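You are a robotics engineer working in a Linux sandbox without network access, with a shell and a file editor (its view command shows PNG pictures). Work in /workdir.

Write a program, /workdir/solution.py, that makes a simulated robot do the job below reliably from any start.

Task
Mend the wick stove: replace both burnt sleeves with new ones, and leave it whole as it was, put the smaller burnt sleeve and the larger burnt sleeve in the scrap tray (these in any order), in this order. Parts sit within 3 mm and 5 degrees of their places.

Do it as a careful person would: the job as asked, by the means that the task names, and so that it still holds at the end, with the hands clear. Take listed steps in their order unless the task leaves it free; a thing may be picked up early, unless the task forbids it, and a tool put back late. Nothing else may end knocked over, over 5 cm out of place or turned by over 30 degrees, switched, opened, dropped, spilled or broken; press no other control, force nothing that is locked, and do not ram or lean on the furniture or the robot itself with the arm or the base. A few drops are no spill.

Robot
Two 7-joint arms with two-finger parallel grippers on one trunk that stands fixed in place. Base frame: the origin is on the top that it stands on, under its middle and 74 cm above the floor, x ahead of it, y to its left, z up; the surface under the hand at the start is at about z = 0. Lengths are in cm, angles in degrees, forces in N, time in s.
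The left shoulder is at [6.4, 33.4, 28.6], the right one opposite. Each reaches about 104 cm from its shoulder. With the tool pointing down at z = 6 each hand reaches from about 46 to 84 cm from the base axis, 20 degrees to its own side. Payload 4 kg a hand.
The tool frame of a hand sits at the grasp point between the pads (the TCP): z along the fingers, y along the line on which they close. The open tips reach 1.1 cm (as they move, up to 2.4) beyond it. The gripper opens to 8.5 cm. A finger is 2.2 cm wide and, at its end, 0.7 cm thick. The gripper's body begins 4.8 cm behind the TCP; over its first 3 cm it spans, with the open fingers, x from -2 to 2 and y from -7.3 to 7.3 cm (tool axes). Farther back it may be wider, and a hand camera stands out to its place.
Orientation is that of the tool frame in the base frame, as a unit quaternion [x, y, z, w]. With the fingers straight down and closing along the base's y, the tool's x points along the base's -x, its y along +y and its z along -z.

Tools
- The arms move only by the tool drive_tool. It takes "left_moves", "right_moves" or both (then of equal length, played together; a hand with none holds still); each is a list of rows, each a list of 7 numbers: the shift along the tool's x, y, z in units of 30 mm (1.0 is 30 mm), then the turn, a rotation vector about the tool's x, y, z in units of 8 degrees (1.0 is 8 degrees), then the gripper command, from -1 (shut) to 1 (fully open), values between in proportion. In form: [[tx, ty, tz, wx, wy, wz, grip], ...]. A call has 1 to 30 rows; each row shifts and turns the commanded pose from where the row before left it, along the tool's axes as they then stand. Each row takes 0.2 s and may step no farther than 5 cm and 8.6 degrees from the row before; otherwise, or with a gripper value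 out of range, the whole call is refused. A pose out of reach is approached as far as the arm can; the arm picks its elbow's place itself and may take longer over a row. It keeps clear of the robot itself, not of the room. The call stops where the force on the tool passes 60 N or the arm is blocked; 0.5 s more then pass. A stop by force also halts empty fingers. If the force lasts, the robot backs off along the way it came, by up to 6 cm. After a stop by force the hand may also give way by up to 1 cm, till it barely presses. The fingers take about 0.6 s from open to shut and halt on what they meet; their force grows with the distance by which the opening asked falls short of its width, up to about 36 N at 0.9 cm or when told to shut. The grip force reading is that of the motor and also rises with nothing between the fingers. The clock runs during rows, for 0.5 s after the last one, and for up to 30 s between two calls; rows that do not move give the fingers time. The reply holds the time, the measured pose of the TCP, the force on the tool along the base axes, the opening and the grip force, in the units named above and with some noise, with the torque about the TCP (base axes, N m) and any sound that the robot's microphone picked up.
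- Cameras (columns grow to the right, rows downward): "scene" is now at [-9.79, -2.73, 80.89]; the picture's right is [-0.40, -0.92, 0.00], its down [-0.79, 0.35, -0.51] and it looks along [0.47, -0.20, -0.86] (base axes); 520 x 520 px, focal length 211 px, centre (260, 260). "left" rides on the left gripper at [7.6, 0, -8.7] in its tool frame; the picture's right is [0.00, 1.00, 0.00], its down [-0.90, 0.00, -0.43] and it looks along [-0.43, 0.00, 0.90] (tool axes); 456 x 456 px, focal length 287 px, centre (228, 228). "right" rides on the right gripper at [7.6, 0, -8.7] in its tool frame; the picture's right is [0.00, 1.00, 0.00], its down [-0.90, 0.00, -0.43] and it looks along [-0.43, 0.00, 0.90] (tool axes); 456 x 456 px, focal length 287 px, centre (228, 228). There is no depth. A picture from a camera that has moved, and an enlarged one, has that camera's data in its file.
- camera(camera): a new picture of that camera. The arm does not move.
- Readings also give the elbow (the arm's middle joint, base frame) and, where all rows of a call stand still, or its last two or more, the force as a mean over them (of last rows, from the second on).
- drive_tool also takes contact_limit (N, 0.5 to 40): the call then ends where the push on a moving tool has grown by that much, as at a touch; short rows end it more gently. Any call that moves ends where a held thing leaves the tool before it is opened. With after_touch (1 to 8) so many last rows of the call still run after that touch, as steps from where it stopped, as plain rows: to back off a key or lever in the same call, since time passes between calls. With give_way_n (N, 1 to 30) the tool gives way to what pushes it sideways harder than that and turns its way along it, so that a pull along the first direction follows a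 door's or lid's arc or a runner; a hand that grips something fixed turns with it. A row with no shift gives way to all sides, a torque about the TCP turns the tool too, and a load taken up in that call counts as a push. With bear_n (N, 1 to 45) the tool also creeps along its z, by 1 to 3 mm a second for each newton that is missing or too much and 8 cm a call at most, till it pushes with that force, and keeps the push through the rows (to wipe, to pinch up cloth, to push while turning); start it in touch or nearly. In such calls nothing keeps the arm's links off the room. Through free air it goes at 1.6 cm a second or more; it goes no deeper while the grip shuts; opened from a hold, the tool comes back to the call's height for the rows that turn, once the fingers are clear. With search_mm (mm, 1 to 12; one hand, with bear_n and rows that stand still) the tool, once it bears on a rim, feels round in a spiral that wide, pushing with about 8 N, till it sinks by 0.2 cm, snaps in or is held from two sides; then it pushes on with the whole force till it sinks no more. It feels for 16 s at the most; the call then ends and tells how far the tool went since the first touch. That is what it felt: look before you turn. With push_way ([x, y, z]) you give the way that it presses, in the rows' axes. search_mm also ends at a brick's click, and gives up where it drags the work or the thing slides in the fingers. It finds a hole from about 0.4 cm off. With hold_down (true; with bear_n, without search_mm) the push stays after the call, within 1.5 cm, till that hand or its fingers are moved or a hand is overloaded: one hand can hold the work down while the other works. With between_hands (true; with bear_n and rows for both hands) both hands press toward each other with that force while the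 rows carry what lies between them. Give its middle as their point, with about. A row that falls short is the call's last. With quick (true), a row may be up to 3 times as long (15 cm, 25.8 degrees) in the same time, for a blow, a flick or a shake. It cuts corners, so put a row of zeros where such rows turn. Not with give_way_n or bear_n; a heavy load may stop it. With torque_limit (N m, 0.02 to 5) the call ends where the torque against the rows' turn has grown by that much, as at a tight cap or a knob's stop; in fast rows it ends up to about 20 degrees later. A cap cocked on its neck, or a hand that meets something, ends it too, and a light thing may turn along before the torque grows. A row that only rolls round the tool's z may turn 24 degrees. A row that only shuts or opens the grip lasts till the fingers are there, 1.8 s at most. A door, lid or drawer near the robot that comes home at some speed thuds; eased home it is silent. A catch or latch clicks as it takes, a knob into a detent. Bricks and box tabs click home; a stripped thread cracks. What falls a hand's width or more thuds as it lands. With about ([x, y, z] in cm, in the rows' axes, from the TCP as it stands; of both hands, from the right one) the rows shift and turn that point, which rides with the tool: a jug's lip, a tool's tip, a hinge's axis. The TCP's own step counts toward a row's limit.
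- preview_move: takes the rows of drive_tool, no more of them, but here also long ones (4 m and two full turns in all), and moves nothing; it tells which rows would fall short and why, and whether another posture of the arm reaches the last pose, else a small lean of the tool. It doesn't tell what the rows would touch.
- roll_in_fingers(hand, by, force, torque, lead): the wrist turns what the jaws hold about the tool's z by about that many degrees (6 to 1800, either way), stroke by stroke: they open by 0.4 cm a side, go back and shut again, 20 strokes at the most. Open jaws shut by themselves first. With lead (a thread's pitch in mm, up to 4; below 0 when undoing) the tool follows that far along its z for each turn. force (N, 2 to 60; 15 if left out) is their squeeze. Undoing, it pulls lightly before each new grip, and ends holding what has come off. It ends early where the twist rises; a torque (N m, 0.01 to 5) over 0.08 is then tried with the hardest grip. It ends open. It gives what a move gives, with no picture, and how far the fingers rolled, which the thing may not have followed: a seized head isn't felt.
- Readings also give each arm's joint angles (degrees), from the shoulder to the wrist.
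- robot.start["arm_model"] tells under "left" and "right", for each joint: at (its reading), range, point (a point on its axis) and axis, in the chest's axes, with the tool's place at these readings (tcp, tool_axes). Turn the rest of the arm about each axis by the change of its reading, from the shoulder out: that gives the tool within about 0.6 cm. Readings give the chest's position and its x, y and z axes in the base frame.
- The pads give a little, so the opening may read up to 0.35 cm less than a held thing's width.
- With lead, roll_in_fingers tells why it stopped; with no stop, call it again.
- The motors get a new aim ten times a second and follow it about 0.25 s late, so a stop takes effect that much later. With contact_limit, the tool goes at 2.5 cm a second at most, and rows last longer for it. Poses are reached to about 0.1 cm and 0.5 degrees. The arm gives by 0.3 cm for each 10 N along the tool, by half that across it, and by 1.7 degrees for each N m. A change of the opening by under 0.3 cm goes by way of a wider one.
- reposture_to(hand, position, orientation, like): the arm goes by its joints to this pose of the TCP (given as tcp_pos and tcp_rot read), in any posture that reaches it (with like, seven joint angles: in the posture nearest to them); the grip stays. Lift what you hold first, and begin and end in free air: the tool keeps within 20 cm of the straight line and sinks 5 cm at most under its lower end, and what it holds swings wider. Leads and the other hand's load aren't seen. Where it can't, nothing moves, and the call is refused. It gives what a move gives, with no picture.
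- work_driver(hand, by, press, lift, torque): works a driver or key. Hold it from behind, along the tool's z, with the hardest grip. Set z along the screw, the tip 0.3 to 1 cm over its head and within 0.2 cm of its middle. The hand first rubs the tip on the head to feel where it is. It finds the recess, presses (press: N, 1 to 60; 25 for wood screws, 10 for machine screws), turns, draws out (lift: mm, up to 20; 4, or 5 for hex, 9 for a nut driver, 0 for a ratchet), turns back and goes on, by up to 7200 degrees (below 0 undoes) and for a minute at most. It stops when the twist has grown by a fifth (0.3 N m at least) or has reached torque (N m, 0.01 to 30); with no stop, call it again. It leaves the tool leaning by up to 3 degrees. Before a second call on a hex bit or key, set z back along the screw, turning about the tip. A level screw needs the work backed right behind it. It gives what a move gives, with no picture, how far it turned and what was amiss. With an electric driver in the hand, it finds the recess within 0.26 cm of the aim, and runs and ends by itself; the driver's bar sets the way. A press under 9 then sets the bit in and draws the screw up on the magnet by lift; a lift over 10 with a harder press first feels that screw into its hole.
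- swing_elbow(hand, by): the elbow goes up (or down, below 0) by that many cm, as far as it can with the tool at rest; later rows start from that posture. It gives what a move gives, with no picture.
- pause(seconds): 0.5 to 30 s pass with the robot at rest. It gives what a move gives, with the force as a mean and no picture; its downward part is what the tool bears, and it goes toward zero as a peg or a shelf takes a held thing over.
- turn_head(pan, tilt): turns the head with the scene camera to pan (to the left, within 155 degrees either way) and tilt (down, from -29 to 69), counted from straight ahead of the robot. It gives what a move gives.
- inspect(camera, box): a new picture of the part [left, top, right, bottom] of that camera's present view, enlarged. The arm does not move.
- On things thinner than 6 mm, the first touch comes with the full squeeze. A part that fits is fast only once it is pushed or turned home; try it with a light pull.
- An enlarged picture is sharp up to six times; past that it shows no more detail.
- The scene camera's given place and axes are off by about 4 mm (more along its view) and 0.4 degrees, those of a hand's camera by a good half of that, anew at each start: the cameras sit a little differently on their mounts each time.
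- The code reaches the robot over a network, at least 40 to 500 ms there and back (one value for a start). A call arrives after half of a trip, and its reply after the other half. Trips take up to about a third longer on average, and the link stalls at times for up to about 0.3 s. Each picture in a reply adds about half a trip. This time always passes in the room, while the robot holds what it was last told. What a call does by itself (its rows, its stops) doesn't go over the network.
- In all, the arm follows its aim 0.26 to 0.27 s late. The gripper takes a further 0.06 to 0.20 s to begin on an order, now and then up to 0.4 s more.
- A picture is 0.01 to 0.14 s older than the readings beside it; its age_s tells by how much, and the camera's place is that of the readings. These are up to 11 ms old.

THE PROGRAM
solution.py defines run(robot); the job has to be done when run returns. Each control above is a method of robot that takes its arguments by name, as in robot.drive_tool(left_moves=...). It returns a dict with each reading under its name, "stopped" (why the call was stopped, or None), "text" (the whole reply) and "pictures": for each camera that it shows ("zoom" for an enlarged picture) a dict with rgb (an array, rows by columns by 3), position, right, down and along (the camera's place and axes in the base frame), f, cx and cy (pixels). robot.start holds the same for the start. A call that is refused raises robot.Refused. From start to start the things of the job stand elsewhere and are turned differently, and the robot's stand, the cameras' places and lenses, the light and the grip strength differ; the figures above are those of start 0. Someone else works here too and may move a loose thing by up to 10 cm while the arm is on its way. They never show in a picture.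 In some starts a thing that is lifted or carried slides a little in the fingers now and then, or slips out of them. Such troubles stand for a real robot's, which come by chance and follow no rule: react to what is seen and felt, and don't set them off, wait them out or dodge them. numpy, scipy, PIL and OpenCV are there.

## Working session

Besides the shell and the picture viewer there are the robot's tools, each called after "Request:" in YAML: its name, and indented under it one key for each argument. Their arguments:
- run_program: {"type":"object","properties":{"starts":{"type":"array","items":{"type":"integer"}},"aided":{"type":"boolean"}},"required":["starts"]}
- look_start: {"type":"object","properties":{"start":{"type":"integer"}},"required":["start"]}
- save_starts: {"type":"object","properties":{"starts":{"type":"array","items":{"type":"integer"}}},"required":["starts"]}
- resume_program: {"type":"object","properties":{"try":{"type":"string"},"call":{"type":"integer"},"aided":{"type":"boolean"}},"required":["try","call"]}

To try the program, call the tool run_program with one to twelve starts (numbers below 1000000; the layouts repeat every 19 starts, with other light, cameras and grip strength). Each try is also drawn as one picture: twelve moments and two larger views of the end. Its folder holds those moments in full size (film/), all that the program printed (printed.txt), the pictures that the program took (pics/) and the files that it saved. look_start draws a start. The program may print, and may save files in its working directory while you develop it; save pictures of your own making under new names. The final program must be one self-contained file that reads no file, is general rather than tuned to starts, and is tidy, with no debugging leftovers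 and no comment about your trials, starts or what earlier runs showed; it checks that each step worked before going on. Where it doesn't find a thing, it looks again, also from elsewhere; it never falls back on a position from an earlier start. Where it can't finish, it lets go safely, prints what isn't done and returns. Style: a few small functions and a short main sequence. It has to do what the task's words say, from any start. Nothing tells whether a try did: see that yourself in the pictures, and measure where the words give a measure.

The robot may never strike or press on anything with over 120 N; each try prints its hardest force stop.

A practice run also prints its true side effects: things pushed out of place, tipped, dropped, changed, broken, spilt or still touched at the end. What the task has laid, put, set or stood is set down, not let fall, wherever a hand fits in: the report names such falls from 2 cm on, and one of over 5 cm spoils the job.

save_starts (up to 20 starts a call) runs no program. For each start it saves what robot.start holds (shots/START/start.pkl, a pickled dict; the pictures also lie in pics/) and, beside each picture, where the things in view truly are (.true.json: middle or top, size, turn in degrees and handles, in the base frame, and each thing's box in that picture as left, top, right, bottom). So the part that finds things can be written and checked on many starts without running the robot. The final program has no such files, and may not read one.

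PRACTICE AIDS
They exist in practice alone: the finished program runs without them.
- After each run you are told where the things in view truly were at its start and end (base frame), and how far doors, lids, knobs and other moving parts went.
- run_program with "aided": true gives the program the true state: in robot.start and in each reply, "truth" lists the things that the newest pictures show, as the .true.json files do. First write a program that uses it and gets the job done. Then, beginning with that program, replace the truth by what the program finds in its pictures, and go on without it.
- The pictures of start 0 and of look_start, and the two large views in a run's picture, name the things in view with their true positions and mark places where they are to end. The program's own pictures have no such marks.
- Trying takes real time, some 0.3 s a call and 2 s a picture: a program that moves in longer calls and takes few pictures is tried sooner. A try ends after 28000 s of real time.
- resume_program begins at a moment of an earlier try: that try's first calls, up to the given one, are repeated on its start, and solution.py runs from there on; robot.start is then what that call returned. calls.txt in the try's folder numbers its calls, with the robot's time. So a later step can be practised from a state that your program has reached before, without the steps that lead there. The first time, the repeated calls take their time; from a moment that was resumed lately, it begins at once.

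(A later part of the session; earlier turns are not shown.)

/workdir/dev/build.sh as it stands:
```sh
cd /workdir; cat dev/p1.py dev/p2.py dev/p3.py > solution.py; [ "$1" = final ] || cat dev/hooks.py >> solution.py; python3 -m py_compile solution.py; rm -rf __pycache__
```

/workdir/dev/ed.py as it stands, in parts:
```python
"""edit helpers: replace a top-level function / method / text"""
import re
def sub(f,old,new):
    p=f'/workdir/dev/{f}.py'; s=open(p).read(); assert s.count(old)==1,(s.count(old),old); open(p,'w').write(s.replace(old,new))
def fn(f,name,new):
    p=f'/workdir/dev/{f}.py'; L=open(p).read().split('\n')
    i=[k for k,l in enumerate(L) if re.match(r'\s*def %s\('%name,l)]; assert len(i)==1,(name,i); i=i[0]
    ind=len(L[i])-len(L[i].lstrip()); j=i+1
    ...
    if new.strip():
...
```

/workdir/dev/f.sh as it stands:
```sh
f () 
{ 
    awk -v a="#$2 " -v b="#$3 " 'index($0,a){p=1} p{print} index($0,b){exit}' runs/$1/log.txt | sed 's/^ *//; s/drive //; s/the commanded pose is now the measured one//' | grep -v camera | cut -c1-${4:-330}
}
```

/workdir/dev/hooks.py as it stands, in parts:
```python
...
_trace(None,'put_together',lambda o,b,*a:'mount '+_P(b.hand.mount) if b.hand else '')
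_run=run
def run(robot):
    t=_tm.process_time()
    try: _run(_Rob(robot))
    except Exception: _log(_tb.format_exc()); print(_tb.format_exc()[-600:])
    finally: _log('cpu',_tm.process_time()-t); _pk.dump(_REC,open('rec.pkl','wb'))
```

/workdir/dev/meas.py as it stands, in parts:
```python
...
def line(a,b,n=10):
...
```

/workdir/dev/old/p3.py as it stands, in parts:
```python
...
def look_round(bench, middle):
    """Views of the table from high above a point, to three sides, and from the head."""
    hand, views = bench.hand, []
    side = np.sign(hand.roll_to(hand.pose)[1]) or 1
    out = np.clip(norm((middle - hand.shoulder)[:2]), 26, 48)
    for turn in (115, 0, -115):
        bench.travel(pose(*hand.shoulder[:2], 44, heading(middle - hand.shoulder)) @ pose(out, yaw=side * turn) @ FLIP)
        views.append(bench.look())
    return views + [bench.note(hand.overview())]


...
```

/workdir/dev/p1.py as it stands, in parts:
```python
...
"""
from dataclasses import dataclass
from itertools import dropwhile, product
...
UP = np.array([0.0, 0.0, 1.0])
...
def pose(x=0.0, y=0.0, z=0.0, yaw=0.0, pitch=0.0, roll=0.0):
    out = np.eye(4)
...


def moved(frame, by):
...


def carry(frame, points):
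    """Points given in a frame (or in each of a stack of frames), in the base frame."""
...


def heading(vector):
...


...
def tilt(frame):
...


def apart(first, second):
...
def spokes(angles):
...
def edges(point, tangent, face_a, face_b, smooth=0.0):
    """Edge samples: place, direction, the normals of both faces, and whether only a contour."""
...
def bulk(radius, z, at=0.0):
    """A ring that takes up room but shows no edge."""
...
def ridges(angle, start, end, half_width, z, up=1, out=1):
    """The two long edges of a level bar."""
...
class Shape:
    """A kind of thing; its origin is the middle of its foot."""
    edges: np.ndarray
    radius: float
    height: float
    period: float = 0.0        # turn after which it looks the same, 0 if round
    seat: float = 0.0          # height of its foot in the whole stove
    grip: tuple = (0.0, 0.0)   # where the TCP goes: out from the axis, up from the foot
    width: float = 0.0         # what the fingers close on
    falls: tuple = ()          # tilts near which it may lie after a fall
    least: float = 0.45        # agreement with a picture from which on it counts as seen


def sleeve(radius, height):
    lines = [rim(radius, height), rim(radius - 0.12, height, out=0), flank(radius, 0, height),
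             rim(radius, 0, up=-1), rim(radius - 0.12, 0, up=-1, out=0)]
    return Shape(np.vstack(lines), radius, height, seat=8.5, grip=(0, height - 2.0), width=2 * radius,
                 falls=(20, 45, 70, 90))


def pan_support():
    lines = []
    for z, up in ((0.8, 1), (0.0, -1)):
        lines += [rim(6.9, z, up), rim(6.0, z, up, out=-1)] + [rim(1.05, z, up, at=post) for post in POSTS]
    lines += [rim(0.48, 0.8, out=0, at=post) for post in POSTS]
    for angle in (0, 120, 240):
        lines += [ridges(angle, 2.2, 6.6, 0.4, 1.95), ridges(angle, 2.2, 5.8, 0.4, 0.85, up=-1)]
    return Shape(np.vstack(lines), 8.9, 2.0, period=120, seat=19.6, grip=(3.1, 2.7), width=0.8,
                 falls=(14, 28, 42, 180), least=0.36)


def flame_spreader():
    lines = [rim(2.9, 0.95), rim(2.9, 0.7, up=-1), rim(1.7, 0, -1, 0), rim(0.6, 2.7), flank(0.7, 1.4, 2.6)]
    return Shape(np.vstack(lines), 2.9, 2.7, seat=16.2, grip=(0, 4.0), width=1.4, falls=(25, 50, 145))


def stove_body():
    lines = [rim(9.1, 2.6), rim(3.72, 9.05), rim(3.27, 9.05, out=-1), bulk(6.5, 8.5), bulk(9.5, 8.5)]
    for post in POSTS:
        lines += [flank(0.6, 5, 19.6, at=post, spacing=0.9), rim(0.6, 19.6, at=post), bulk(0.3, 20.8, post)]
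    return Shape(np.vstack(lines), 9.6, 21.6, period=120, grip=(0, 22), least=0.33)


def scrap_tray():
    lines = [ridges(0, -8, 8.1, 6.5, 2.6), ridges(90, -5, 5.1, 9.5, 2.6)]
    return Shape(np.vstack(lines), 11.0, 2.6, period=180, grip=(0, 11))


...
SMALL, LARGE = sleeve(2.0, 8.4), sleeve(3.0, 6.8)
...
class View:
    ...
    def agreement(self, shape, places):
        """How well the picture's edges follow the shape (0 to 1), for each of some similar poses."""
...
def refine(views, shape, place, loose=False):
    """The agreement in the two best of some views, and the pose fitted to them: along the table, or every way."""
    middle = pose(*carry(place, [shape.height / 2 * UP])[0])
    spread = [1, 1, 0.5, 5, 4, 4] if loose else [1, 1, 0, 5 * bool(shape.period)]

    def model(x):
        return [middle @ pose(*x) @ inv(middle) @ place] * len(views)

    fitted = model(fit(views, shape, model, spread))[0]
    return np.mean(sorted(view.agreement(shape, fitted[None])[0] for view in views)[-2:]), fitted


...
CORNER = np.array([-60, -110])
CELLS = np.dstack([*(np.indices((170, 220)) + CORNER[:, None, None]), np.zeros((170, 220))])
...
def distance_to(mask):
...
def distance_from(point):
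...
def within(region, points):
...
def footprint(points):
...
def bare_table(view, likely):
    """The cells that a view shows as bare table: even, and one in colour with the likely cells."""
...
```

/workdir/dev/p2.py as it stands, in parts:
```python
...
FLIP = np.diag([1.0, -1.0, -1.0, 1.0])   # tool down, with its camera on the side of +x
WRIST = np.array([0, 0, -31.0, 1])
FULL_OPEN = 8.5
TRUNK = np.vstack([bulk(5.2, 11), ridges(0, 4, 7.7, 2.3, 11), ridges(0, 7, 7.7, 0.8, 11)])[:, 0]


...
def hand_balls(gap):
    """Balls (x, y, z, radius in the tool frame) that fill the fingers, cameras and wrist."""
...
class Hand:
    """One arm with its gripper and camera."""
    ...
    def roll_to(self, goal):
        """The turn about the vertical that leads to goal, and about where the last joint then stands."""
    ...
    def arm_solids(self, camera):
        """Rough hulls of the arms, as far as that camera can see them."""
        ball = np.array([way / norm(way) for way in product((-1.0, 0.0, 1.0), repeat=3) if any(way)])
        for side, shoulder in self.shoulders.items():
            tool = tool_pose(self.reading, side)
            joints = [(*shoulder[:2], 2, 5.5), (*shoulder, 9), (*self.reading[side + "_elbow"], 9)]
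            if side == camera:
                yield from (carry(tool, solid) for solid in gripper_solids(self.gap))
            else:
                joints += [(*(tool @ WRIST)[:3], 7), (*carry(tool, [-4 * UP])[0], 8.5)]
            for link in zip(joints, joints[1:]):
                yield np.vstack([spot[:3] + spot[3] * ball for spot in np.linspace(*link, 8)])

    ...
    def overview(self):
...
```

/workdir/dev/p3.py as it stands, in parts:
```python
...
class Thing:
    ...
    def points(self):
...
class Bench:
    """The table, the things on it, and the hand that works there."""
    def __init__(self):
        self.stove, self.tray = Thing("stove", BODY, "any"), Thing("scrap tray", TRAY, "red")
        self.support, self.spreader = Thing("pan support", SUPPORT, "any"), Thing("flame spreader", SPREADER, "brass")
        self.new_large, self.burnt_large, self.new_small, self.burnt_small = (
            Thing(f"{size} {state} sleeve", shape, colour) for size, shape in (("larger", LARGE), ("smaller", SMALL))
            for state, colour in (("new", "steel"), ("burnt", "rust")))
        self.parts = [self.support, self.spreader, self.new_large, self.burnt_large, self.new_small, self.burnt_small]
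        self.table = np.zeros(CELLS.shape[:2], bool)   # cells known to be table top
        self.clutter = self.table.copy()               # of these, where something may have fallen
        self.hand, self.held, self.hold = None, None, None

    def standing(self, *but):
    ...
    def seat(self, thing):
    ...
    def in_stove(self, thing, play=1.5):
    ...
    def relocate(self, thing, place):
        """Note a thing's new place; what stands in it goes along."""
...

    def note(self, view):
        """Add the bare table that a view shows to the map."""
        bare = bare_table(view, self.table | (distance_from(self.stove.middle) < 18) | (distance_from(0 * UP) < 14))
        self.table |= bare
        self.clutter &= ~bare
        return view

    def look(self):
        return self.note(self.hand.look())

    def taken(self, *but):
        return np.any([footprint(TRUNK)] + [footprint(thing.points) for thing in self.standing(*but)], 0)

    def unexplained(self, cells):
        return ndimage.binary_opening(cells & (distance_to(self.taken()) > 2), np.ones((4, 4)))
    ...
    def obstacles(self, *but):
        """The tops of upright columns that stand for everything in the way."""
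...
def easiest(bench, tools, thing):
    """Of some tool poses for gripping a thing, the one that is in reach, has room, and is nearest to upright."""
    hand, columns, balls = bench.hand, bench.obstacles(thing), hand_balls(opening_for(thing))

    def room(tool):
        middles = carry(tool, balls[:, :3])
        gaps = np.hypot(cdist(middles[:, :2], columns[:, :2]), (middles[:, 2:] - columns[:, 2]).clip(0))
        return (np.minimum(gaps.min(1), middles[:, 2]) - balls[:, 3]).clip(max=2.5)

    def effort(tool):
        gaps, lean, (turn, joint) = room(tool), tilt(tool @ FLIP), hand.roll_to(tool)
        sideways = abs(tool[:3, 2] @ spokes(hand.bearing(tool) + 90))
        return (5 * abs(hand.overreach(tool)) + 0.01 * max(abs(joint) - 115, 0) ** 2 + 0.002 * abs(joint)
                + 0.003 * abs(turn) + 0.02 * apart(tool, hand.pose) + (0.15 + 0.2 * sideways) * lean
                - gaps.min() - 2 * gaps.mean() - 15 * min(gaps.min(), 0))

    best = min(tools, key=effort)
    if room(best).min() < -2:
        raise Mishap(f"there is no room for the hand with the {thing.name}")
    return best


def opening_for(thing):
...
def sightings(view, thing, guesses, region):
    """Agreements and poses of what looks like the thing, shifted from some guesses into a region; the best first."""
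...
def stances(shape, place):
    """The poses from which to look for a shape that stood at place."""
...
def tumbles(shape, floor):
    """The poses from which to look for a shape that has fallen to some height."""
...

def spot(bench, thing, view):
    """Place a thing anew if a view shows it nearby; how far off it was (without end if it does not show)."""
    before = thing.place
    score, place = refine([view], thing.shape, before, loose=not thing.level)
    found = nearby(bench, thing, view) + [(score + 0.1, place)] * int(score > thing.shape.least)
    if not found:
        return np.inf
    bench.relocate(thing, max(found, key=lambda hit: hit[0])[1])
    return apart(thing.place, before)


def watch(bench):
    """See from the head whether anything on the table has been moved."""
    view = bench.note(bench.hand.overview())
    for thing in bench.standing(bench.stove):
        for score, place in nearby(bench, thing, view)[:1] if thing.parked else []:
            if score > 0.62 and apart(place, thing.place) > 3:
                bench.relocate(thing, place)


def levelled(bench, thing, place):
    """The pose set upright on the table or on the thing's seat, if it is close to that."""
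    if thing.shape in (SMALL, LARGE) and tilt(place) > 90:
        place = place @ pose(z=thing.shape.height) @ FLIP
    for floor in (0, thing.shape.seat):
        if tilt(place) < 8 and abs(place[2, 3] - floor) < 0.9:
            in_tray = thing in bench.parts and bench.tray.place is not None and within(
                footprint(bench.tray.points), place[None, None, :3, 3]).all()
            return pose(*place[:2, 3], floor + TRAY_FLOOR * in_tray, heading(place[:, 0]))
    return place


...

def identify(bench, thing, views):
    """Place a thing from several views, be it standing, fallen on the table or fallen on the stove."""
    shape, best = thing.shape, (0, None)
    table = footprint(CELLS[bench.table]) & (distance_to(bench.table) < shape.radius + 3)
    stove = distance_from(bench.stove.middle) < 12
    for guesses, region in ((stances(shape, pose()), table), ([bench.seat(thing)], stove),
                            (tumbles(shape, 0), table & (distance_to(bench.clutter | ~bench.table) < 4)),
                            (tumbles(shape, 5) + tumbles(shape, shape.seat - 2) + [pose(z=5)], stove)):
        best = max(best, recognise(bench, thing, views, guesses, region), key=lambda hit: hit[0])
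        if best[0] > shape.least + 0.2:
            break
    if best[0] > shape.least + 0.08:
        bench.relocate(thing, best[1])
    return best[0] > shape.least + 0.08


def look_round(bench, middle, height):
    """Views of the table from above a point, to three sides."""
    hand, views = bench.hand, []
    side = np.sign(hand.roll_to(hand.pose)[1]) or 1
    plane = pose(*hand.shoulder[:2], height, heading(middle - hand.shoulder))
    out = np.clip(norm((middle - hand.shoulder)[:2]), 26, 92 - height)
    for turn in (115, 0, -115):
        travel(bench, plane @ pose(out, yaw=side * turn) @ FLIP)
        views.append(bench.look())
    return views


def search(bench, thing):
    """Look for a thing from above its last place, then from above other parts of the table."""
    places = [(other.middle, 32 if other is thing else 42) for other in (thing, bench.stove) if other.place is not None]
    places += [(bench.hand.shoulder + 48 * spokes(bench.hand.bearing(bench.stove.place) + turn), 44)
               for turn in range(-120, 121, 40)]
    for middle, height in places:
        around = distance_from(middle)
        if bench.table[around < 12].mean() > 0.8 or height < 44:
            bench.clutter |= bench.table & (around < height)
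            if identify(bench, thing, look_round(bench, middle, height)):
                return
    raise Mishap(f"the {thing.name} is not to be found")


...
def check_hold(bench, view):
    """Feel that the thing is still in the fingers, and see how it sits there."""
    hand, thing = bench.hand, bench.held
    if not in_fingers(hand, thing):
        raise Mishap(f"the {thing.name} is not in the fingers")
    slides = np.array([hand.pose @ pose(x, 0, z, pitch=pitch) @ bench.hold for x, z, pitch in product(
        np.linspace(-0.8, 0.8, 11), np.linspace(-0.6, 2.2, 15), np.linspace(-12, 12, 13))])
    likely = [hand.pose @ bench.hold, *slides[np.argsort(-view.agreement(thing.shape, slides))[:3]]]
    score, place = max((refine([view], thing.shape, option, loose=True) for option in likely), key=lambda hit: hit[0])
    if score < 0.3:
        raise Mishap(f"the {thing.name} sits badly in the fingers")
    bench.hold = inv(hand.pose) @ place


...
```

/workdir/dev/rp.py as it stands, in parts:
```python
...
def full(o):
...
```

Request:
run_program:
  starts: [4,18]
  aided: true

```text
start 4: the program ran to its end; ended at 819 s after 276 calls; force stops 0; side effects: none; picture: runs/010_start4/film.png
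truly, at the start (base frame, cm): new sleeve middle [60.0, -39.6, 3.4], turned 119.0 degrees; new sleeve middle [34.4, -19.8, 4.2], turned 39.0 degrees; flame spreader middle [12.0, -10.6, 17.6], turned -45.0 degrees; pan support middle [12.7, -9.9, 20.6], turned -45.0 degrees; burnt sleeve middle [12.0, -10.6, 11.9], turned -45.0 degrees; stove scrap top [32.6, -37.8, 0.4], turned -136.0 degrees; leaflet middle [59.0, -11.1, 13.3], turned -44.0 degrees; scrap tray middle [32.6, -37.8, 1.3], turned -136.0 degrees
truly, at the end (base frame, cm): new sleeve middle [12.1, -10.7, 11.9], turned 109.0 degrees; new sleeve middle [12.0, -10.6, 12.7], turned 43.0 degrees; flame spreader middle [12.0, -10.6, 17.6], turned -42.0 degrees; pan support middle [12.8, -9.9, 20.6], turned -45.0 degrees; burnt sleeve middle [42.0, -56.0, 4.2], turned 61.0 degrees; burnt sleeve middle [28.9, -11.9, 3.4], turned -15.0 degrees; stove scrap top [32.6, -37.8, 0.4], turned -136.0 degrees; wick stove body middle [11.9, -10.7, 10.4], turned -45.0 degrees
mishap #31 the arm was stopped on its way
mishap #243 the smaller burnt sleeve does not go down
slid #249 smaller burnt sleeve <-0.07 0.04 -0.73|1.5 0.2 0.2>
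mishap #255 the smaller burnt sleeve does not go down
mishap #273 there is no room for the hand with the scrap tray
Cannot go on: there is no room for the hand with the scrap tray
Not done: scrap the smaller burnt sleeve
Not done: scrap the larger burnt sleeve

start 18: the program ran to its end; ended at 722 s after 253 calls; force stops 0; side effects: none; picture: runs/010_start18/film.png
truly, at the start (base frame, cm): new sleeve middle [10.0, 2.3, 3.4], turned -135.0 degrees; new sleeve middle [17.1, -3.8, 4.2], turned -17.0 degrees; flame spreader middle [38.9, 37.5, 17.6], turned -135.0 degrees; pan support middle [39.6, 36.8, 20.6], turned -135.0 degrees; burnt sleeve middle [38.9, 37.5, 12.7], turned -135.0 degrees; burnt sleeve middle [38.9, 37.5, 11.9], turned -135.0 degrees; stove scrap top [24.3, 16.1, 0.4], turned -159.0 degrees; leaflet middle [41.0, -2.7, 13.3], turned -138.0 degrees; wick stove body middle [38.7, 37.6, 10.4], turned -135.0 degrees; scrap tray middle [24.3, 16.1, 1.3], turned -159.0 degrees
truly, at the end (base frame, cm): new sleeve middle [39.0, 37.4, 11.9], turned -137.0 degrees; new sleeve middle [39.0, 37.4, 12.7], turned 90.0 degrees; flame spreader middle [39.0, 37.3, 17.6], turned -135.0 degrees; pan support middle [39.7, 36.8, 20.6], turned -135.0 degrees; burnt sleeve middle [19.4, 14.4, 4.6], turned 39.0 degrees; burnt sleeve middle [58.1, 47.2, 3.4], turned -135.0 degrees; wick stove body middle [38.8, 37.5, 10.4], turned -135.0 degrees
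moved #128 larger new sleeve inf
mishap #233 there is no room for the hand with the larger burnt sleeve
mishap #235 there is no room for the hand with the larger burnt sleeve
mishap #250 there is no room for the hand with the scrap tray
Cannot go on: there is no room for the hand with the scrap tray
Not done: scrap the larger burnt sleeve
```

```bash
cd /workdir; . dev/f.sh; f 010_start4 2 32 230 | grep -v '> travel'; f 010_start4 236 256 150 | grep -v '> travel' ; grep -h 'recognise' runs/010_start18/log.txt | cut -c1-150; grep -h cpu runs/010*/log.txt; python3 dev/rp.py 010_start4 27 238 245 010_start18 128 140 150 156 224
```

```text
#2 t 38.4 <47.86 -7.51 92.11|-114.9 42.1 117.3> F 0 1 0 gap 8.5 J 48 -1 4 70 -14 0 150 15
> calibrate 
#3 swing t 39.9 <29.09 -35.60 41.92|180.0 0.0 0.0> F 0 0 -1 gap 8.49 J -55 -13 -34 95 -8 96 -159  !! right hand out of reach, approached as far as the arm can: row 1
#4 t 45.9 <15.85 -3.96 39.64|-36.8 0.0 0.1> F -1 0 0 gap 8.49 J -8 2 -80 90 2 90 -109 
< sightings [[0.68 <11.95 -10.64 19.60|-15.0 0.0 0.0>]] pan support tint [0.04 0.21] err [-0.75 -0.74  0.  ] tilt 0
#6 t 50.9 <9.97 -11.75 28.80|-36.0 0.0 0.0> F 0 0 0 gap 8.49 J 5 -21 -50 119 -16 76 -85 
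< sightings [[0.61 <11.96 -10.65 19.60|-15.2 0.0 0.0>]] pan support tint [0.03 0.23] err [-0.74 -0.75  0.  ] tilt 0
#8 swing t 55.7 <9.99 -11.75 28.79|-36.0 -0.0 -0.1> F 0 -1 0 gap 8.49 J 26 -15 -40 119 -10 73 -98  !! right hand out of reach, approached as far as the arm can: row 1
#9 t 60.4 <15.36 -12.58 30.49|74.0 0.0 0.2> F 0 0 0 gap 8.49 J 43 -11 -17 116 -4 75 15 
< sightings [[0.65 <12.15 -10.64 19.60|-15.1 0.0 0.0>]] pan support tint [0.02 0.24] err [-0.55 -0.74  0.  ] tilt 0
#11 t 68.0 <13.43 -13.53 28.49|-176.4 0.0 0.0> F 0 0 0 gap 8.49 J 64 -12 -4 121 -1 71 116 
< sightings [[0.61 <12.06 -10.49 19.60|-15.3 0.0 0.0>]] pan support tint [0.02 0.23] err [-0.64 -0.59  0.  ] tilt 0
> put_together  <12.04 -10.57 19.60|-15.1 0.0 0.0>
< put_together None mount <-0.03 0.08 -0.19|-0.1 -0.2 0.1>
< calibrate [ ] 
#13 t 77.0 <31.18 -29.20 44.08|123.9 0.1 -0.2> F -1 0 0 gap 8.49 J 36 -9 22 90 3 99 110 
#15 t 82.3 <31.16 -29.16 43.83|8.8 0.3 0.1> F 0 0 1 gap 8.49 J 23 -8 12 90 2 99 -2 
#17 t 87.7 <31.00 -29.19 44.06|-106.3 0.1 0.2> F -1 0 1 gap 8.49 J 8 -8 0 89 0 98 -114 
< recognise [0.96 <32.81 -38.12 -1.43|43.6 1.5 -8.5>] scrap tray err [ 0.1  -0.15 -1.44] tilt 0
< recognise [0.79 <60.27 -39.73 0.00|0.6 0.0 0.0>] larger new sleeve err [ 0.27 -0.13  0.  ] tilt 0
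< recognise [0.70 <34.43 -19.68 0.00|-2.6 0.0 0.0>] smaller new sleeve err [0.03 0.12 0.  ] tilt 0
> pick  pan support
#20 t 111.2 <14.86 -11.30 32.02|-15.2 -0.1 0.0> F 0 0 -1 gap 8.49 J 38 -10 -24 112 -4 77 -76 
< spot 0.01 <12.04 -10.59 19.60|-15.0 0.0 0.0> 0.66 err [-0.66 -0.69  0.  ] tilt 0
#22 t 113.9 <14.83 -11.31 27.92|-14.8 -0.1 -0.1> F 0 -1 0 gap 2.75 J 38 -8 -25 118 -4 69 -76 
< spot 0.03 <12.04 -10.56 19.60|-15.0 0.0 0.0> 0.65 err [-0.66 -0.66  0.  ] tilt 0
#24 t 116.0 <14.96 -11.35 27.84|-14.8 -0.1 -0.1> F 0 0 0 gap 2.75 J 38 -8 -25 119 -4 69 -76 
#25 t 119.2 <15.07 -11.51 22.22|-14.9 0.2 -0.1> F 0 0 1 gap 2.75 J 38 -4 -26 127 -2 57 -78 3.5
#26 t 120.3 <15.14 -11.40 22.33|-14.9 0.2 -0.1> F 0 1 0 gap 2.75 J 38 -3 -26 126 -2 57 -78 
#27 t 121.8 <15.13 -11.41 22.32|-14.9 0.2 -0.1> F 0 0 0 gap 0.79 J 38 -3 -26 126 -2 57 -78 
#29 t 124.1 <15.22 -11.53 23.83|-15.1 0.1 -0.1> F 0 -1 -2 gap 0.79 J 38 -5 -26 124 -3 60 -77 10
< check_hold None pan support <-3.20 0.05 -2.72|0.1 -0.1 0.1> 0.61 err [-0.66 -0.65  0.02] tilt 0
> set_aside  pan support
#31 t 128.7 <15.00 -0.77 26.16|-15.1 0.3 -0.0> F 1 -1 0 gap 0.0 J 45 9 -33 107 5 65 -95  !! stopped in row 8 (right hand): the held thing left the tool; 
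MISHAP the arm was stopped on its way
> draw_back 
#32 t 129.8 <14.99 -0.81 26.19|-15.1 0.5 -0.1> F 0 1 0 gap 0.0 J 45 9 -33 107 5 65 -95 
#236 swing t 715.9 <28.01 1.08 7.94|105.1 -0.2 -0.0> F 0 0 0 gap 3.93 J 56 32 -1 112 1 36 48  !! right hand out of reach, approached as far as the arm
#237 t 723.2 <27.77 -39.90 11.01|120.5 -2.5 0.2> F -1 0 -1 gap 3.93 J 13 14 39 140 -19 32 162 
#238 t 724.4 <27.81 -39.75 8.47|120.5 -2.7 0.2> F 0 0 0 gap 3.93 J 6 19 31 142 -25 26 168 
< check_hold None smaller burnt sleeve <-0.10 -0.01 -6.42|0.0 0.2 0.0> 0.86 err [ 0.   -0.03 -0.06] tilt 2
#240 t 726.2 <27.82 -39.90 8.70|119.2 -2.6 0.3> F 0 -1 0 gap 3.93 J 6 18 32 142 -25 27 167 
> lower  <28.01 -39.85 -0.81|119.1 -0.3 -1.7>
#241 t 727.7 <27.83 -39.86 7.32|119.2 -2.6 0.3> F -1 1 0 gap 3.93 J -2 20 22 143 -24 22 165 3.5
#242 t 729.3 <27.80 -39.97 6.86|119.2 -2.6 0.3> F -2 -1 2 gap 3.93 J -7 21 16 143 -21 20 161 3.5 TOUCH
#243 t 730.5 <27.80 -39.96 6.85|119.2 -2.6 0.3> F 0 1 2 gap 3.93 J -7 21 16 143 -21 20 161 7 TOUCH
MISHAP the smaller burnt sleeve does not go down
> draw_back 
#244 t 731.6 <27.70 -39.89 6.86|119.2 -2.6 0.3> F 0 0 0 gap 3.93 J -7 21 16 143 -21 20 161 
#245 t 733.5 <27.76 -39.80 8.82|119.2 -2.6 0.3> F 0 1 0 gap 3.93 J -6 17 16 142 -14 25 155 10
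> scrap  smaller burnt sleeve
#246 swing t 734.8 <27.75 -39.80 8.81|119.2 -2.6 0.3> F 0 0 0 gap 3.93 J -6 17 16 142 -14 25 155  !! right hand out of reach, approached as far as the
#247 t 742.3 <28.86 -40.76 25.86|-48.7 -0.3 -0.1> F -1 -1 0 gap 3.93 J -17 -6 2 122 0 64 -30 
#248 t 747.8 <29.00 -41.59 8.51|-150.9 1.6 -0.1> F 0 -1 -1 gap 3.93 J -25 18 -3 141 -1 20 -128 
< check_hold None smaller burnt sleeve <-0.19 0.05 -7.15|1.5 0.4 0.2> 0.82 err [ 0.12  0.1  -0.04] tilt 2
#250 t 749.6 <29.16 -41.38 9.39|-152.9 1.3 -0.5> F 0 0 -2 gap 3.93 J -24 16 -3 140 -1 24 -130 
< check_hold None smaller burnt sleeve <-0.19 -0.01 -7.25|2.4 -0.7 0.1> 0.80 err [ 0.12  0.1  -0.15] tilt 2
#252 t 751.3 <29.16 -41.37 9.48|-153.9 2.4 -0.6> F 0 -1 0 gap 3.93 J -26 16 -4 140 -3 23 -129 
> lower  <29.58 -41.06 -0.81|-151.4 1.7 -0.3>
#253 t 752.8 <29.14 -41.31 8.17|-153.9 2.4 -0.6> F -1 0 0 gap 3.93 J -26 18 -4 142 -3 19 -128 3.5
#254 t 754.4 <29.29 -41.25 7.58|-153.9 2.4 -0.6> F 0 0 0 gap 3.93 J -25 20 -3 142 -3 18 -129 3.5 TOUCH
#255 t 755.8 <29.28 -41.34 7.56|-153.9 2.4 -0.6> F 0 0 0 gap 3.93 J -26 20 -3 142 -4 18 -128 7 TOUCH
MISHAP the smaller burnt sleeve does not go down
> draw_back 
#256 t 756.8 <29.27 -41.33 7.56|-153.9 2.4 -0.6> F 0 -1 0 gap 3.93 J -25 20 -3 142 -4 18 -128 
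 < recognise [0.96 <24.28 16.02 0.00|21.3 0.0 0.0>] scrap tray err [-0.02 -0.08  0.  ] tilt 0
 < recognise [0.69 <10.10 2.15 0.00|0.2 0.0 0.0>] larger new sleeve err [ 0.1  -0.15 -0.  ] tilt 0
 < recognise [0.81 <17.17 -4.07 0.00|-0.0 0.0 0.0>] smaller new sleeve err [ 0.07 -0.27  0.  ] tilt 0
   < recognise [0.69 <9.69 1.72 0.00|5.4 0.0 0.0>] larger new sleeve err [-0.31 -0.58 -0.  ] tilt 0
cpu 229.71183754999998
cpu 1097.394426284
```

View /tmp/a.png

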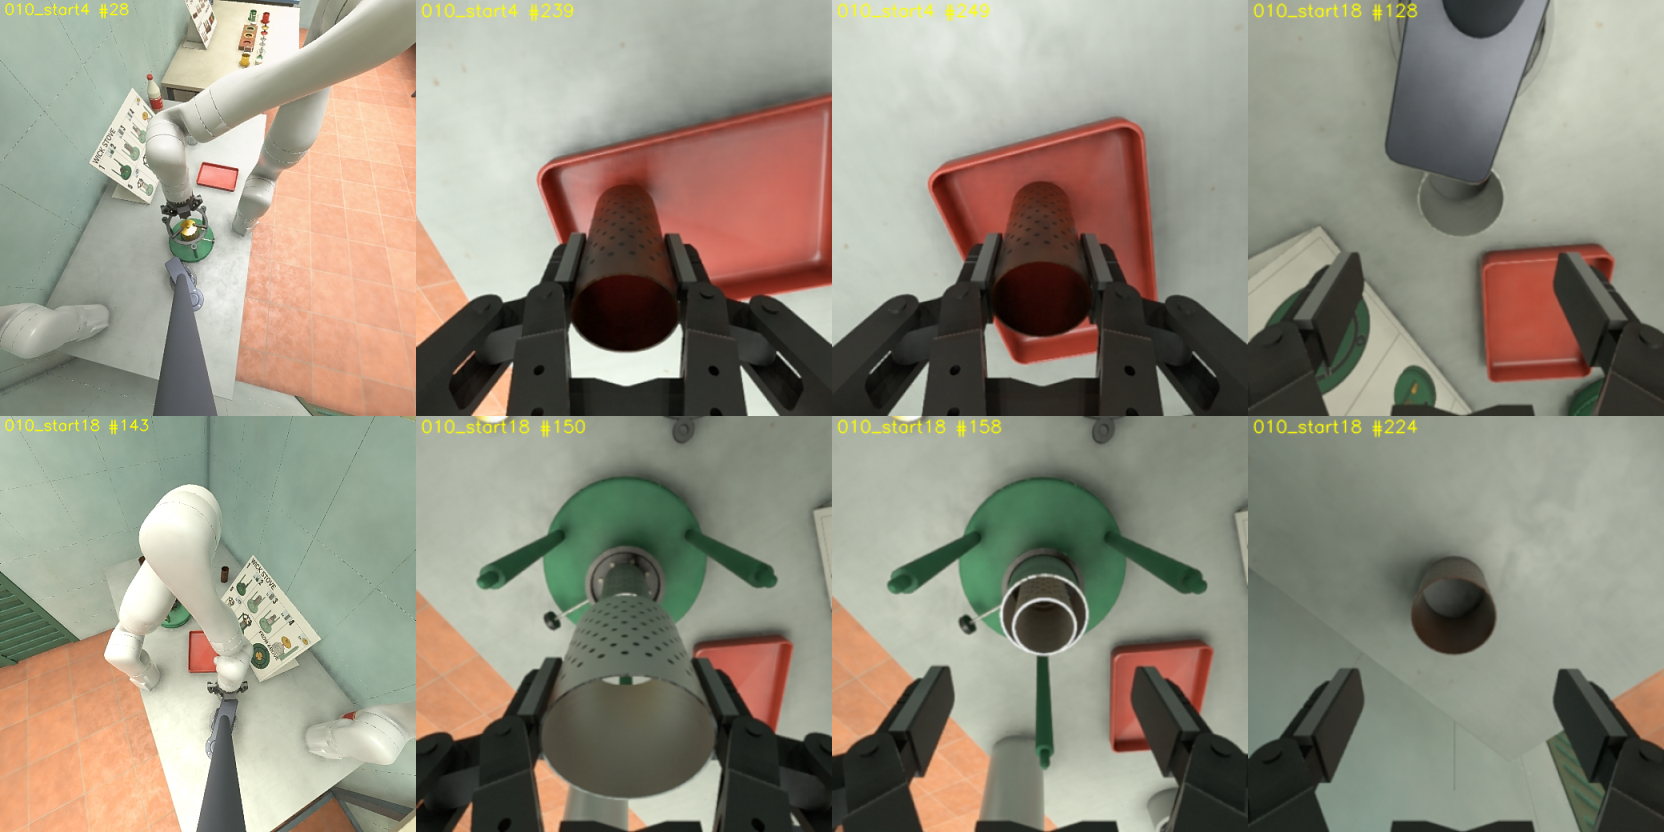

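```bash
cd /workdir; . dev/f.sh; f 010_start4 33 62 150 | grep -v '> travel' | grep -v swing; f 010_start4 266 273 150 | grep -v swing; f 010_start18 218 222 150;  grep cpu runs/010*/log.txt; python3 dev/rp.py 010_start4 35 38 41 44
```

```text
#33 t 131.3 <14.99 -0.81 26.19|-15.1 0.5 -0.1> F 0 0 0 gap 2.02 J 45 9 -33 107 5 65 -95 
#34 t 133.3 <14.94 -0.82 34.14|-15.1 0.4 0.1> F 1 0 0 gap 2.02 J 44 5 -33 96 2 80 -92 
< draw_back pan support 
> take_stock  pan support
> search  pan support
#35 t 135.6 <12.08 0.10 31.94|-36.0 -0.2 -0.2> F 0 0 0 gap 2.02 J 50 6 -33 99 4 76 -119 
#37 t 140.8 <11.77 0.10 32.09|79.1 0.1 0.1> F 1 0 0 gap 2.02 J 40 7 -45 98 5 76 -6 
#39 t 146.2 <11.93 0.03 32.03|-166.0 0.0 -0.2> F 0 0 0 gap 2.02 J 25 11 -64 99 10 77 103 
< recognise [0 None] pan support 
< recognise [0 None] pan support 
< recognise [0.29 <43.33 10.06 7.86|64.2 40.3 12.5>] pan support err [31.7  19.43 -9.29] tilt 5
< recognise [0.40 <21.55 -18.47 15.55|-92.7 30.4 -29.0>] pan support err [  9.91 -10.03  -1.59] tilt 5
#41 t 179.1 <12.71 -8.28 42.02|-170.9 0.2 0.1> F 0 0 0 gap 2.02 J 13 -11 -47 92 -8 96 129 
#43 t 184.4 <12.73 -8.31 41.96|73.9 0.3 -0.0> F 1 0 0 gap 2.02 J -27 -29 -55 92 -24 105 43 
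#46 t 191.8 <12.75 -8.12 42.00|-41.0 -0.0 0.3> F 0 0 0 gap 2.02 J -32 -33 -53 92 -27 108 -66 
< recognise [0 None] pan support 
< recognise [0 None] pan support 
< recognise [0.36 <22.21 36.91 6.64|85.3 36.9 31.8>] pan support err [ 10.68  46.28 -10.58] tilt 5
< recognise [0.61 <11.87 -9.91 17.04|-103.7 -2.1 1.9>] pan support err [-0.25 -0.97  0.14] tilt 5
#49 t 229.1 <12.00 -10.53 31.92|-15.3 -0.1 -0.1> F 0 -1 0 gap 8.53 J 36 -11 -31 112 -6 78 -80 
< spot 0.01 <12.04 -10.58 0.00|-15.1 0.0 0.0> 0.51 
#51 t 250.2 <12.00 -10.51 30.19|-15.3 -0.1 -0.1> F 0 0 0 gap 8.53 J 36 -10 -32 115 -6 74 -80 
< spot 0.03 <12.05 -10.61 16.20|-15.1 0.0 0.0> 0.72 err [ 0.05 -0.01 -0.05] tilt 0
#53 t 256.7 <31.53 -36.72 19.72|-136.0 0.1 -0.3> F 0 0 0 gap 8.53 J -6 2 3 127 0 51 -127 
< spot 0.56 <32.87 -37.71 -1.05|43.9 -1.7 -0.2> 0.99 err [ 0.24  0.07 -1.05] tilt 0
> pick  pan support
#55 t 267.8 <14.93 -8.89 29.61|16.4 0.1 0.0> F 0 0 0 gap 8.53 J 34 -6 -31 113 -3 72 -48 
< spot 0.06 <11.89 -9.90 16.98|-103.9 -3.6 1.5> 0.65 err [-0.22 -0.94  0.08] tilt 5
#57 t 272.2 <14.92 -8.38 24.98|16.2 0.8 -3.8> F 0 0 0 gap 2.77 J 37 2 -36 117 3 66 -57 
< spot 0.05 <11.89 -9.87 17.02|-103.7 -4.2 1.6> 0.65 err [-0.22 -0.9   0.11] tilt 5
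#59 t 279.4 <9.89 -7.58 24.90|136.0 -2.3 2.9> F 0 0 -1 gap 2.77 J 40 -1 -36 119 -4 63 62 
#60 t 280.5 <9.98 -7.46 25.06|135.8 -2.3 2.9> F 2 0 0 gap 2.77 J 40 -1 -36 119 -4 64 62 
#61 t 283.8 <9.66 -7.58 19.47|135.9 -2.7 3.1> F 1 1 0 gap 2.77 J 42 5 -37 126 -1 51 58 3.5
#62 t 285.2 <9.65 -7.57 19.50|136.1 -2.8 3.0> F -1 0 1 gap 0.8 J 42 5 -37 126 -1 51 58 
< spot 0.08 <42.08 -55.98 0.00|-150.0 0.0 0.0> 0.94 err [0.08 0.02 0.  ] tilt 0
> travel  <12.03 -10.62 32.00|-14.8 0.0 180.0>
#267 t 783.5 <23.66 -13.43 23.91|-36.8 -0.0 -0.1> F 0 1 0 gap 8.5 J 15 0 -32 120 0 60 -84 
#268 t 786.0 <11.82 -10.86 32.18|-14.7 0.5 -0.1> F 0 0 0 gap 8.5 J 23 -14 -39 112 -9 79 -74 
< spot 0.02 <12.02 -10.64 0.00|-15.8 0.0 0.0> 0.42 
> travel  <15.04 -11.45 32.30|-16.4 0.0 180.0>
#270 t 810.5 <14.87 -11.65 32.40|-16.1 0.1 -0.4> F 0 0 1 gap 8.5 J 21 -12 -36 112 -7 79 -71 
< spot 0.07 <12.07 -10.50 19.60|104.6 0.0 0.0> 0.65 err [-0.73 -0.6   0.  ] tilt 0
> travel  <12.04 -10.65 30.20|-15.8 0.0 180.0>
#272 t 813.7 <11.95 -10.52 30.37|-16.1 -0.2 0.0> F 0 0 0 gap 8.5 J 22 -12 -41 115 -8 75 -77 
#218 t 628.9 <19.41 14.30 6.77|-175.4 0.2 -1.3> F 0 0 0 gap 3.92 J 34 23 -26 142 33 20 85 3.5 TOUCH
#219 t 630.5 <19.49 14.32 6.77|-175.1 0.2 -1.3> F 0 -1 0 gap 6.05 J 34 23 -26 142 33 20 85 
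#220 t 633.1 <19.30 14.31 16.82|-175.1 -0.1 0.1> F 1 0 1 gap 6.05 J 11 4 -45 134 4 43 116 
< spot 0.28 <24.11 15.91 -0.00|21.1 0.0 0.0> 0.94 err [-0.19 -0.19 -0.  ] tilt 0
< spot 0.21 <19.52 14.30 0.40|-173.9 0.0 0.0> 0.81 err [ 0.12 -0.1  -0.  ] tilt 0
> pick  larger burnt sleeve
> travel  <61.99 63.96 14.80|-90.0 0.0 180.0>
#222 t 645.5 <51.91 46.99 16.62|-115.2 0.1 0.1> F 0 0 0 gap 8.56 J -19 31 -4 92 2 57 130 
runs/010_start18/log.txt:cpu 229.71183754999998
runs/010_start4/log.txt:cpu 1097.394426284
```

View /tmp/a.png

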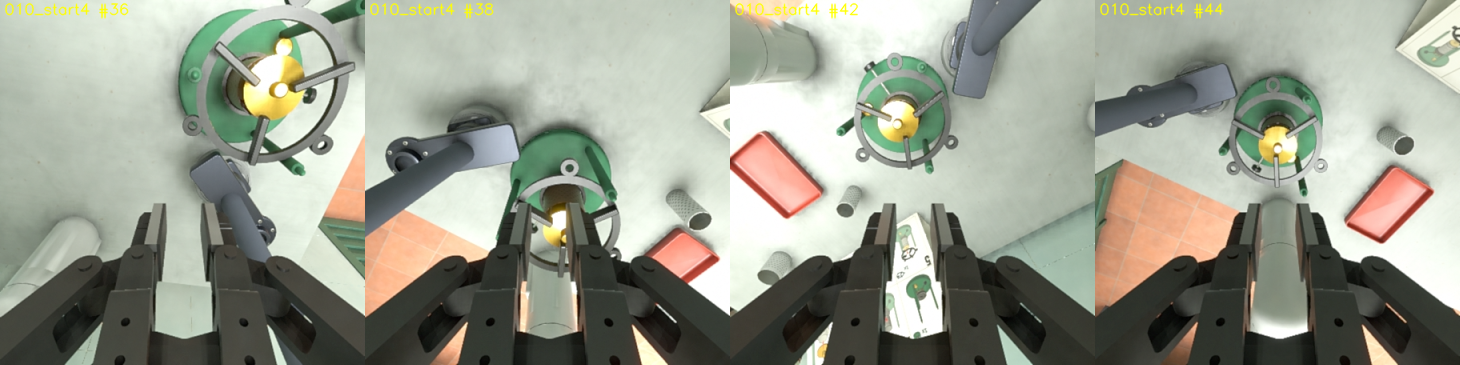

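```bash
cd /workdir; cat > /tmp/e.py <<'E'
import sys; sys.path.insert(0,'/workdir/dev')
from ed import *
sub('p1','grip=(0, 22), least=0.33)','grip=(0, 22), least=0.25)')
sub('p1','grip=(0, 11))','grip=(0, 11), least=0.58)')
sub('p1','''counts as seen
''','''counts as seen

    @property
    def sure(self):
        """The agreement from which on no better match is looked for."""
        return 1.45 * self.least
''')
sub('p2','''TRUNK = np.vstack([bulk(5.2, 11), ridges(0, 4, 7.7, 2.3, 11), ridges(0, 7, 7.7, 0.8, 11)])[:, 0]
''','''BRACKET = np.array(list(product(np.linspace(0, 7.6, 9), np.linspace(-2.3, 2.3, 5), [11.0])))
MAST = np.vstack([bulk(2, 11 + 60 * share, at=-16 * share * spokes(0))[::4, 0] for share in np.linspace(0, 1, 20)])
TRUNK = np.vstack([bulk(5.2, 11)[:, 0], BRACKET, MAST])
''')
sub('p2','''        """Rough hulls of the arms, as far as that camera can see them."""
''','''        """Rough hulls of the robot's own parts, as far as they can hide things from that camera."""
        yield BRACKET
''')
fn('p3','note','''
    def note(self, view):
        """Add the bare table that a view shows to the map; round a thing that is gone, only that counts as clear."""
        bare = bare_table(view, self.table | (distance_from(self.stove.middle) < 18) | (distance_from(0 * UP) < 14))
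        for thing in self.standing():
            if thing.parked and within(bare, thing.points[None]).mean() > 0.3:
                self.doubt(thing.middle, thing.shape.radius + 11)
        self.table |= bare
        self.clutter &= ~bare
        return view

    def doubt(self, point, radius):
        self.clutter |= self.table & (distance_from(point) < radius)
''')
sub('p3','# of these, where something may have fallen','# of these, where a stray thing may be')
fn('p3','watch','')
fn('p3','nearby','')
sub('p3','''    watch(bench)
''','''    bench.note(hand.overview())
''')
fn('p3','spot','''
def spot(bench, thing, view):
    """Place a thing anew if a view shows it nearby; how far off it was (without end if it does not show)."""
    shape, before = thing.shape, thing.place
    score, place = refine([view], shape, before, loose=not thing.level)
    found = [(score + 0.1, place)] if score > shape.least else []
    if score < shape.sure:
        region = distance_from(thing.middle) < (2 if bench.in_stove(thing) else 13)
        if thing.parked:
            region &= bench.table & ~(bench.taken(thing, bench.tray) & (thing in bench.parts))
        found += sightings(view, thing, stances(shape, before), region)
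    if not found:
        return np.inf
    bench.relocate(thing, max(found, key=lambda hit: hit[0])[1])
    return apart(thing.place, before)
''')
sub('p3','''    hand, columns, balls = bench.hand, bench.obstacles(thing), hand_balls(opening_for(thing))
''','''    hand, columns = bench.hand, bench.obstacles(thing)
    balls = np.vstack([hand_balls(opening_for(thing)), LINE_OF_SIGHT])
''')
sub('p2','FULL_OPEN = 8.5\n','FULL_OPEN = 8.5\nLINE_OF_SIGHT = (4.5, 0, -1.5, 1.5)      # a ball between the hand\'s camera and what it grips\n')
fn('p3','recognise','''
def triangulate(bench, thing, views, place, eye):
    """The agreement and pose in several views of what was sighted at a place from one point."""
    ray = carry(place, [thing.shape.height / 2 * UP])[0] - eye
    rises = np.linspace(-6, 6, 31) if tilt(place) > 0.01 else [0]
    options = np.array([moved(place, rise * ray / ray[2]) for rise in rises])
    scores = np.array([view.agreement(thing.shape, options) for view in views])
    best = (scores ** 2).sum(0).argmax()
    views, place = [views[number] for number in np.argsort(-scores[:, best])[:3]], options[best]
    if tilt(place) > 0.01:
        place = levelled(thing.shape, refine(views, thing.shape, place, loose=True)[1])
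    return refine(views, thing.shape, place, loose=tilt(place) > 0.01)


def recognise(bench, thing, views, guesses, region):
    """The agreement and pose of what several views together show most like the thing, and not like its twin."""
    def possible(place):
        seen = replace(thing, place=place)
        return seen.points[:, 2].min() > -1 and all(norm(seen.middle - twin) > 2 for twin in twins)

    twins = [other.middle for other in bench.standing(thing) if other.shape is thing.shape]
    found = [triangulate(thing.shape, views, place, view.frame[:3, 3])
             for view in views for _, place in sightings(view, thing, guesses, region)[:3]]
    return max((hit for hit in found if possible(hit[1])), key=lambda hit: hit[0], default=(0, None))
'''.replace('def triangulate(bench, thing, views','def triangulate(shape, views').replace('[thing.shape.height / 2','[shape.height / 2').replace('agreement(thing.shape','agreement(shape').replace('levelled(thing.shape, refine(views, thing.shape','levelled(shape, refine(views, shape').replace('return refine(views, thing.shape','return refine(views, shape'))
sub('p1','import dataclass','import dataclass, replace')
fn('p3','levelled','''
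def levelled(shape, place):
    """The pose set upright at the height of the table or of the seat, if it is close to that."""
    if shape in (SMALL, LARGE) and tilt(place) > 90:
        place = place @ pose(z=shape.height) @ FLIP
    for floor in (0, shape.seat):
        if tilt(place) < 5 and abs(place[2, 3] - floor) < 0.8:
            return pose(*place[:2, 3], floor, heading(place[:, 0]))
    return place
''')
fn('p3','identify','''
def identify(bench, thing, views):
    """Place a thing from several views, be it standing, fallen on the table or fallen on the stove."""
    shape, best = thing.shape, (0, None)
    table = footprint(CELLS[bench.table]) & (distance_to(bench.table) < shape.radius + 3)
    litter = distance_to(ndimage.binary_opening(bench.clutter, np.ones((3, 3)))) < shape.radius / 2
    stove = distance_from(bench.stove.middle) < 11
    for guesses, region in ((stances(shape, pose()), table), ([bench.seat(thing)], stove),
                            (tumbles(shape, 0), table & litter), (tumbles(shape, 5), stove),
                            (tumbles(shape, shape.seat - 4) + tumbles(shape, shape.seat), stove)):
        if best[0] < shape.sure:
            best = max(best, recognise(bench, thing, views, guesses, region), key=lambda hit: hit[0])
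    if best[0] < 1.2 * shape.least:
        return False
    bench.relocate(thing, best[1])
    return True
''')
sub('p1','falls=(14, 28, 42, 180)','falls=(2, 14, 28, 42, 180)')
sub('p1','falls=(25, 50, 145)','falls=(2, 25, 50, 145)')
sub('p1','falls=(20, 45, 70, 90)','falls=(2, 20, 45, 70, 90)')
sub('p3','''            bench.clutter |= bench.table & (around < height)
''','''            bench.doubt(middle, height)
''')
sub('p3','''        around = distance_from(middle)
        if bench.table[around < 12]''','''        if bench.table[distance_from(middle) < 12]''')
sub('p3','''    hand, views = bench.hand, []
    side = np.sign(hand.roll_to(hand.pose)[1]) or 1
    plane''','''    hand, views = bench.hand, []
    hand.opening, side = FULL_OPEN, np.sign(hand.roll_to(hand.pose)[1]) or 1
    plane''')
sub('p3','32 if other is thing else 42','38 if other is thing else 42')
sub('hooks','''_run=run
''','''_PATHS=[]; _PUT=[]
_gl=glide; _mv=Hand.move
def _move(s,*g,**k):
    b=_S.get('bench')
    if b and b.held and len(g)>2: _PATHS.append(np.array([(p@b.hold)[:3,3] for p in g])); _PUT.append(carry(g[-1]@b.hold,b.held.shape.edges[:,0])); _PUT.append(b.held.points)
    return _mv(s,*g,**k)
Hand.move=_move
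_bi=Bench.__init__
def _init(s): _bi(s); _S['bench']=s
Bench.__init__=_init
def _map():
    b=_S['bench']; K=4; im=np.full(b.table.shape+(3,),90,'u1'); im[b.table]=230; im[b.unexplained(~b.table)]=30; im[b.unexplained(b.clutter)]=(150,220,250)
    im=cv2.resize(im,None,fx=K,fy=K,interpolation=0); px=lambda p:tuple(int(v) for v in (p[1::-1]-CORNER[::-1]+.5)*K)
    for pts in _PUT+[TRUNK]+[t.points for t in b.standing()]:
        for p in pts: cv2.circle(im,px(p),0,(120,0,120))
    for w in _PATHS:
        for p,q in zip(w,w[1:]): cv2.line(im,px(p),px(q),(0,160,0) if p[2]<4 else (255,120,0) if p[2]<8 else (0,0,255),1,cv2.LINE_AA)
    cv2.imwrite('map.png',im[::-1,::-1][60:560,100:-60])
_run=run
''')
sub('hooks',"_pk.dump(_REC,open('rec.pkl','wb'))","_pk.dump(_REC,open('rec.pkl','wb')); _map()")
E
python3 /tmp/e.py; sh dev/build.sh; cat > dev/maps.py <<'E'
import sys,glob,cv2,numpy as np
fs=[f for a in sys.argv[1:] for f in sorted(glob.glob(f'/workdir/runs/{a}/map.png'))]; ims=[]
for f in fs:
    im=cv2.imread(f); cv2.putText(im,f.split('/')[-2],(5,20),0,.7,(0,255,255),2); ims.append(im)
c=min(3,len(ims)); ims+=[0*ims[0]]*(-len(ims)%c)
im=np.vstack([np.hstack(ims[i:i+c]) for i in range(0,len(ims),c)]); k=min(1,1600/im.shape[1]); cv2.imwrite('/tmp/a.png',cv2.resize(im,None,fx=k,fy=k,interpolation=cv2.INTER_AREA))
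E
```

```text
(no output)
```

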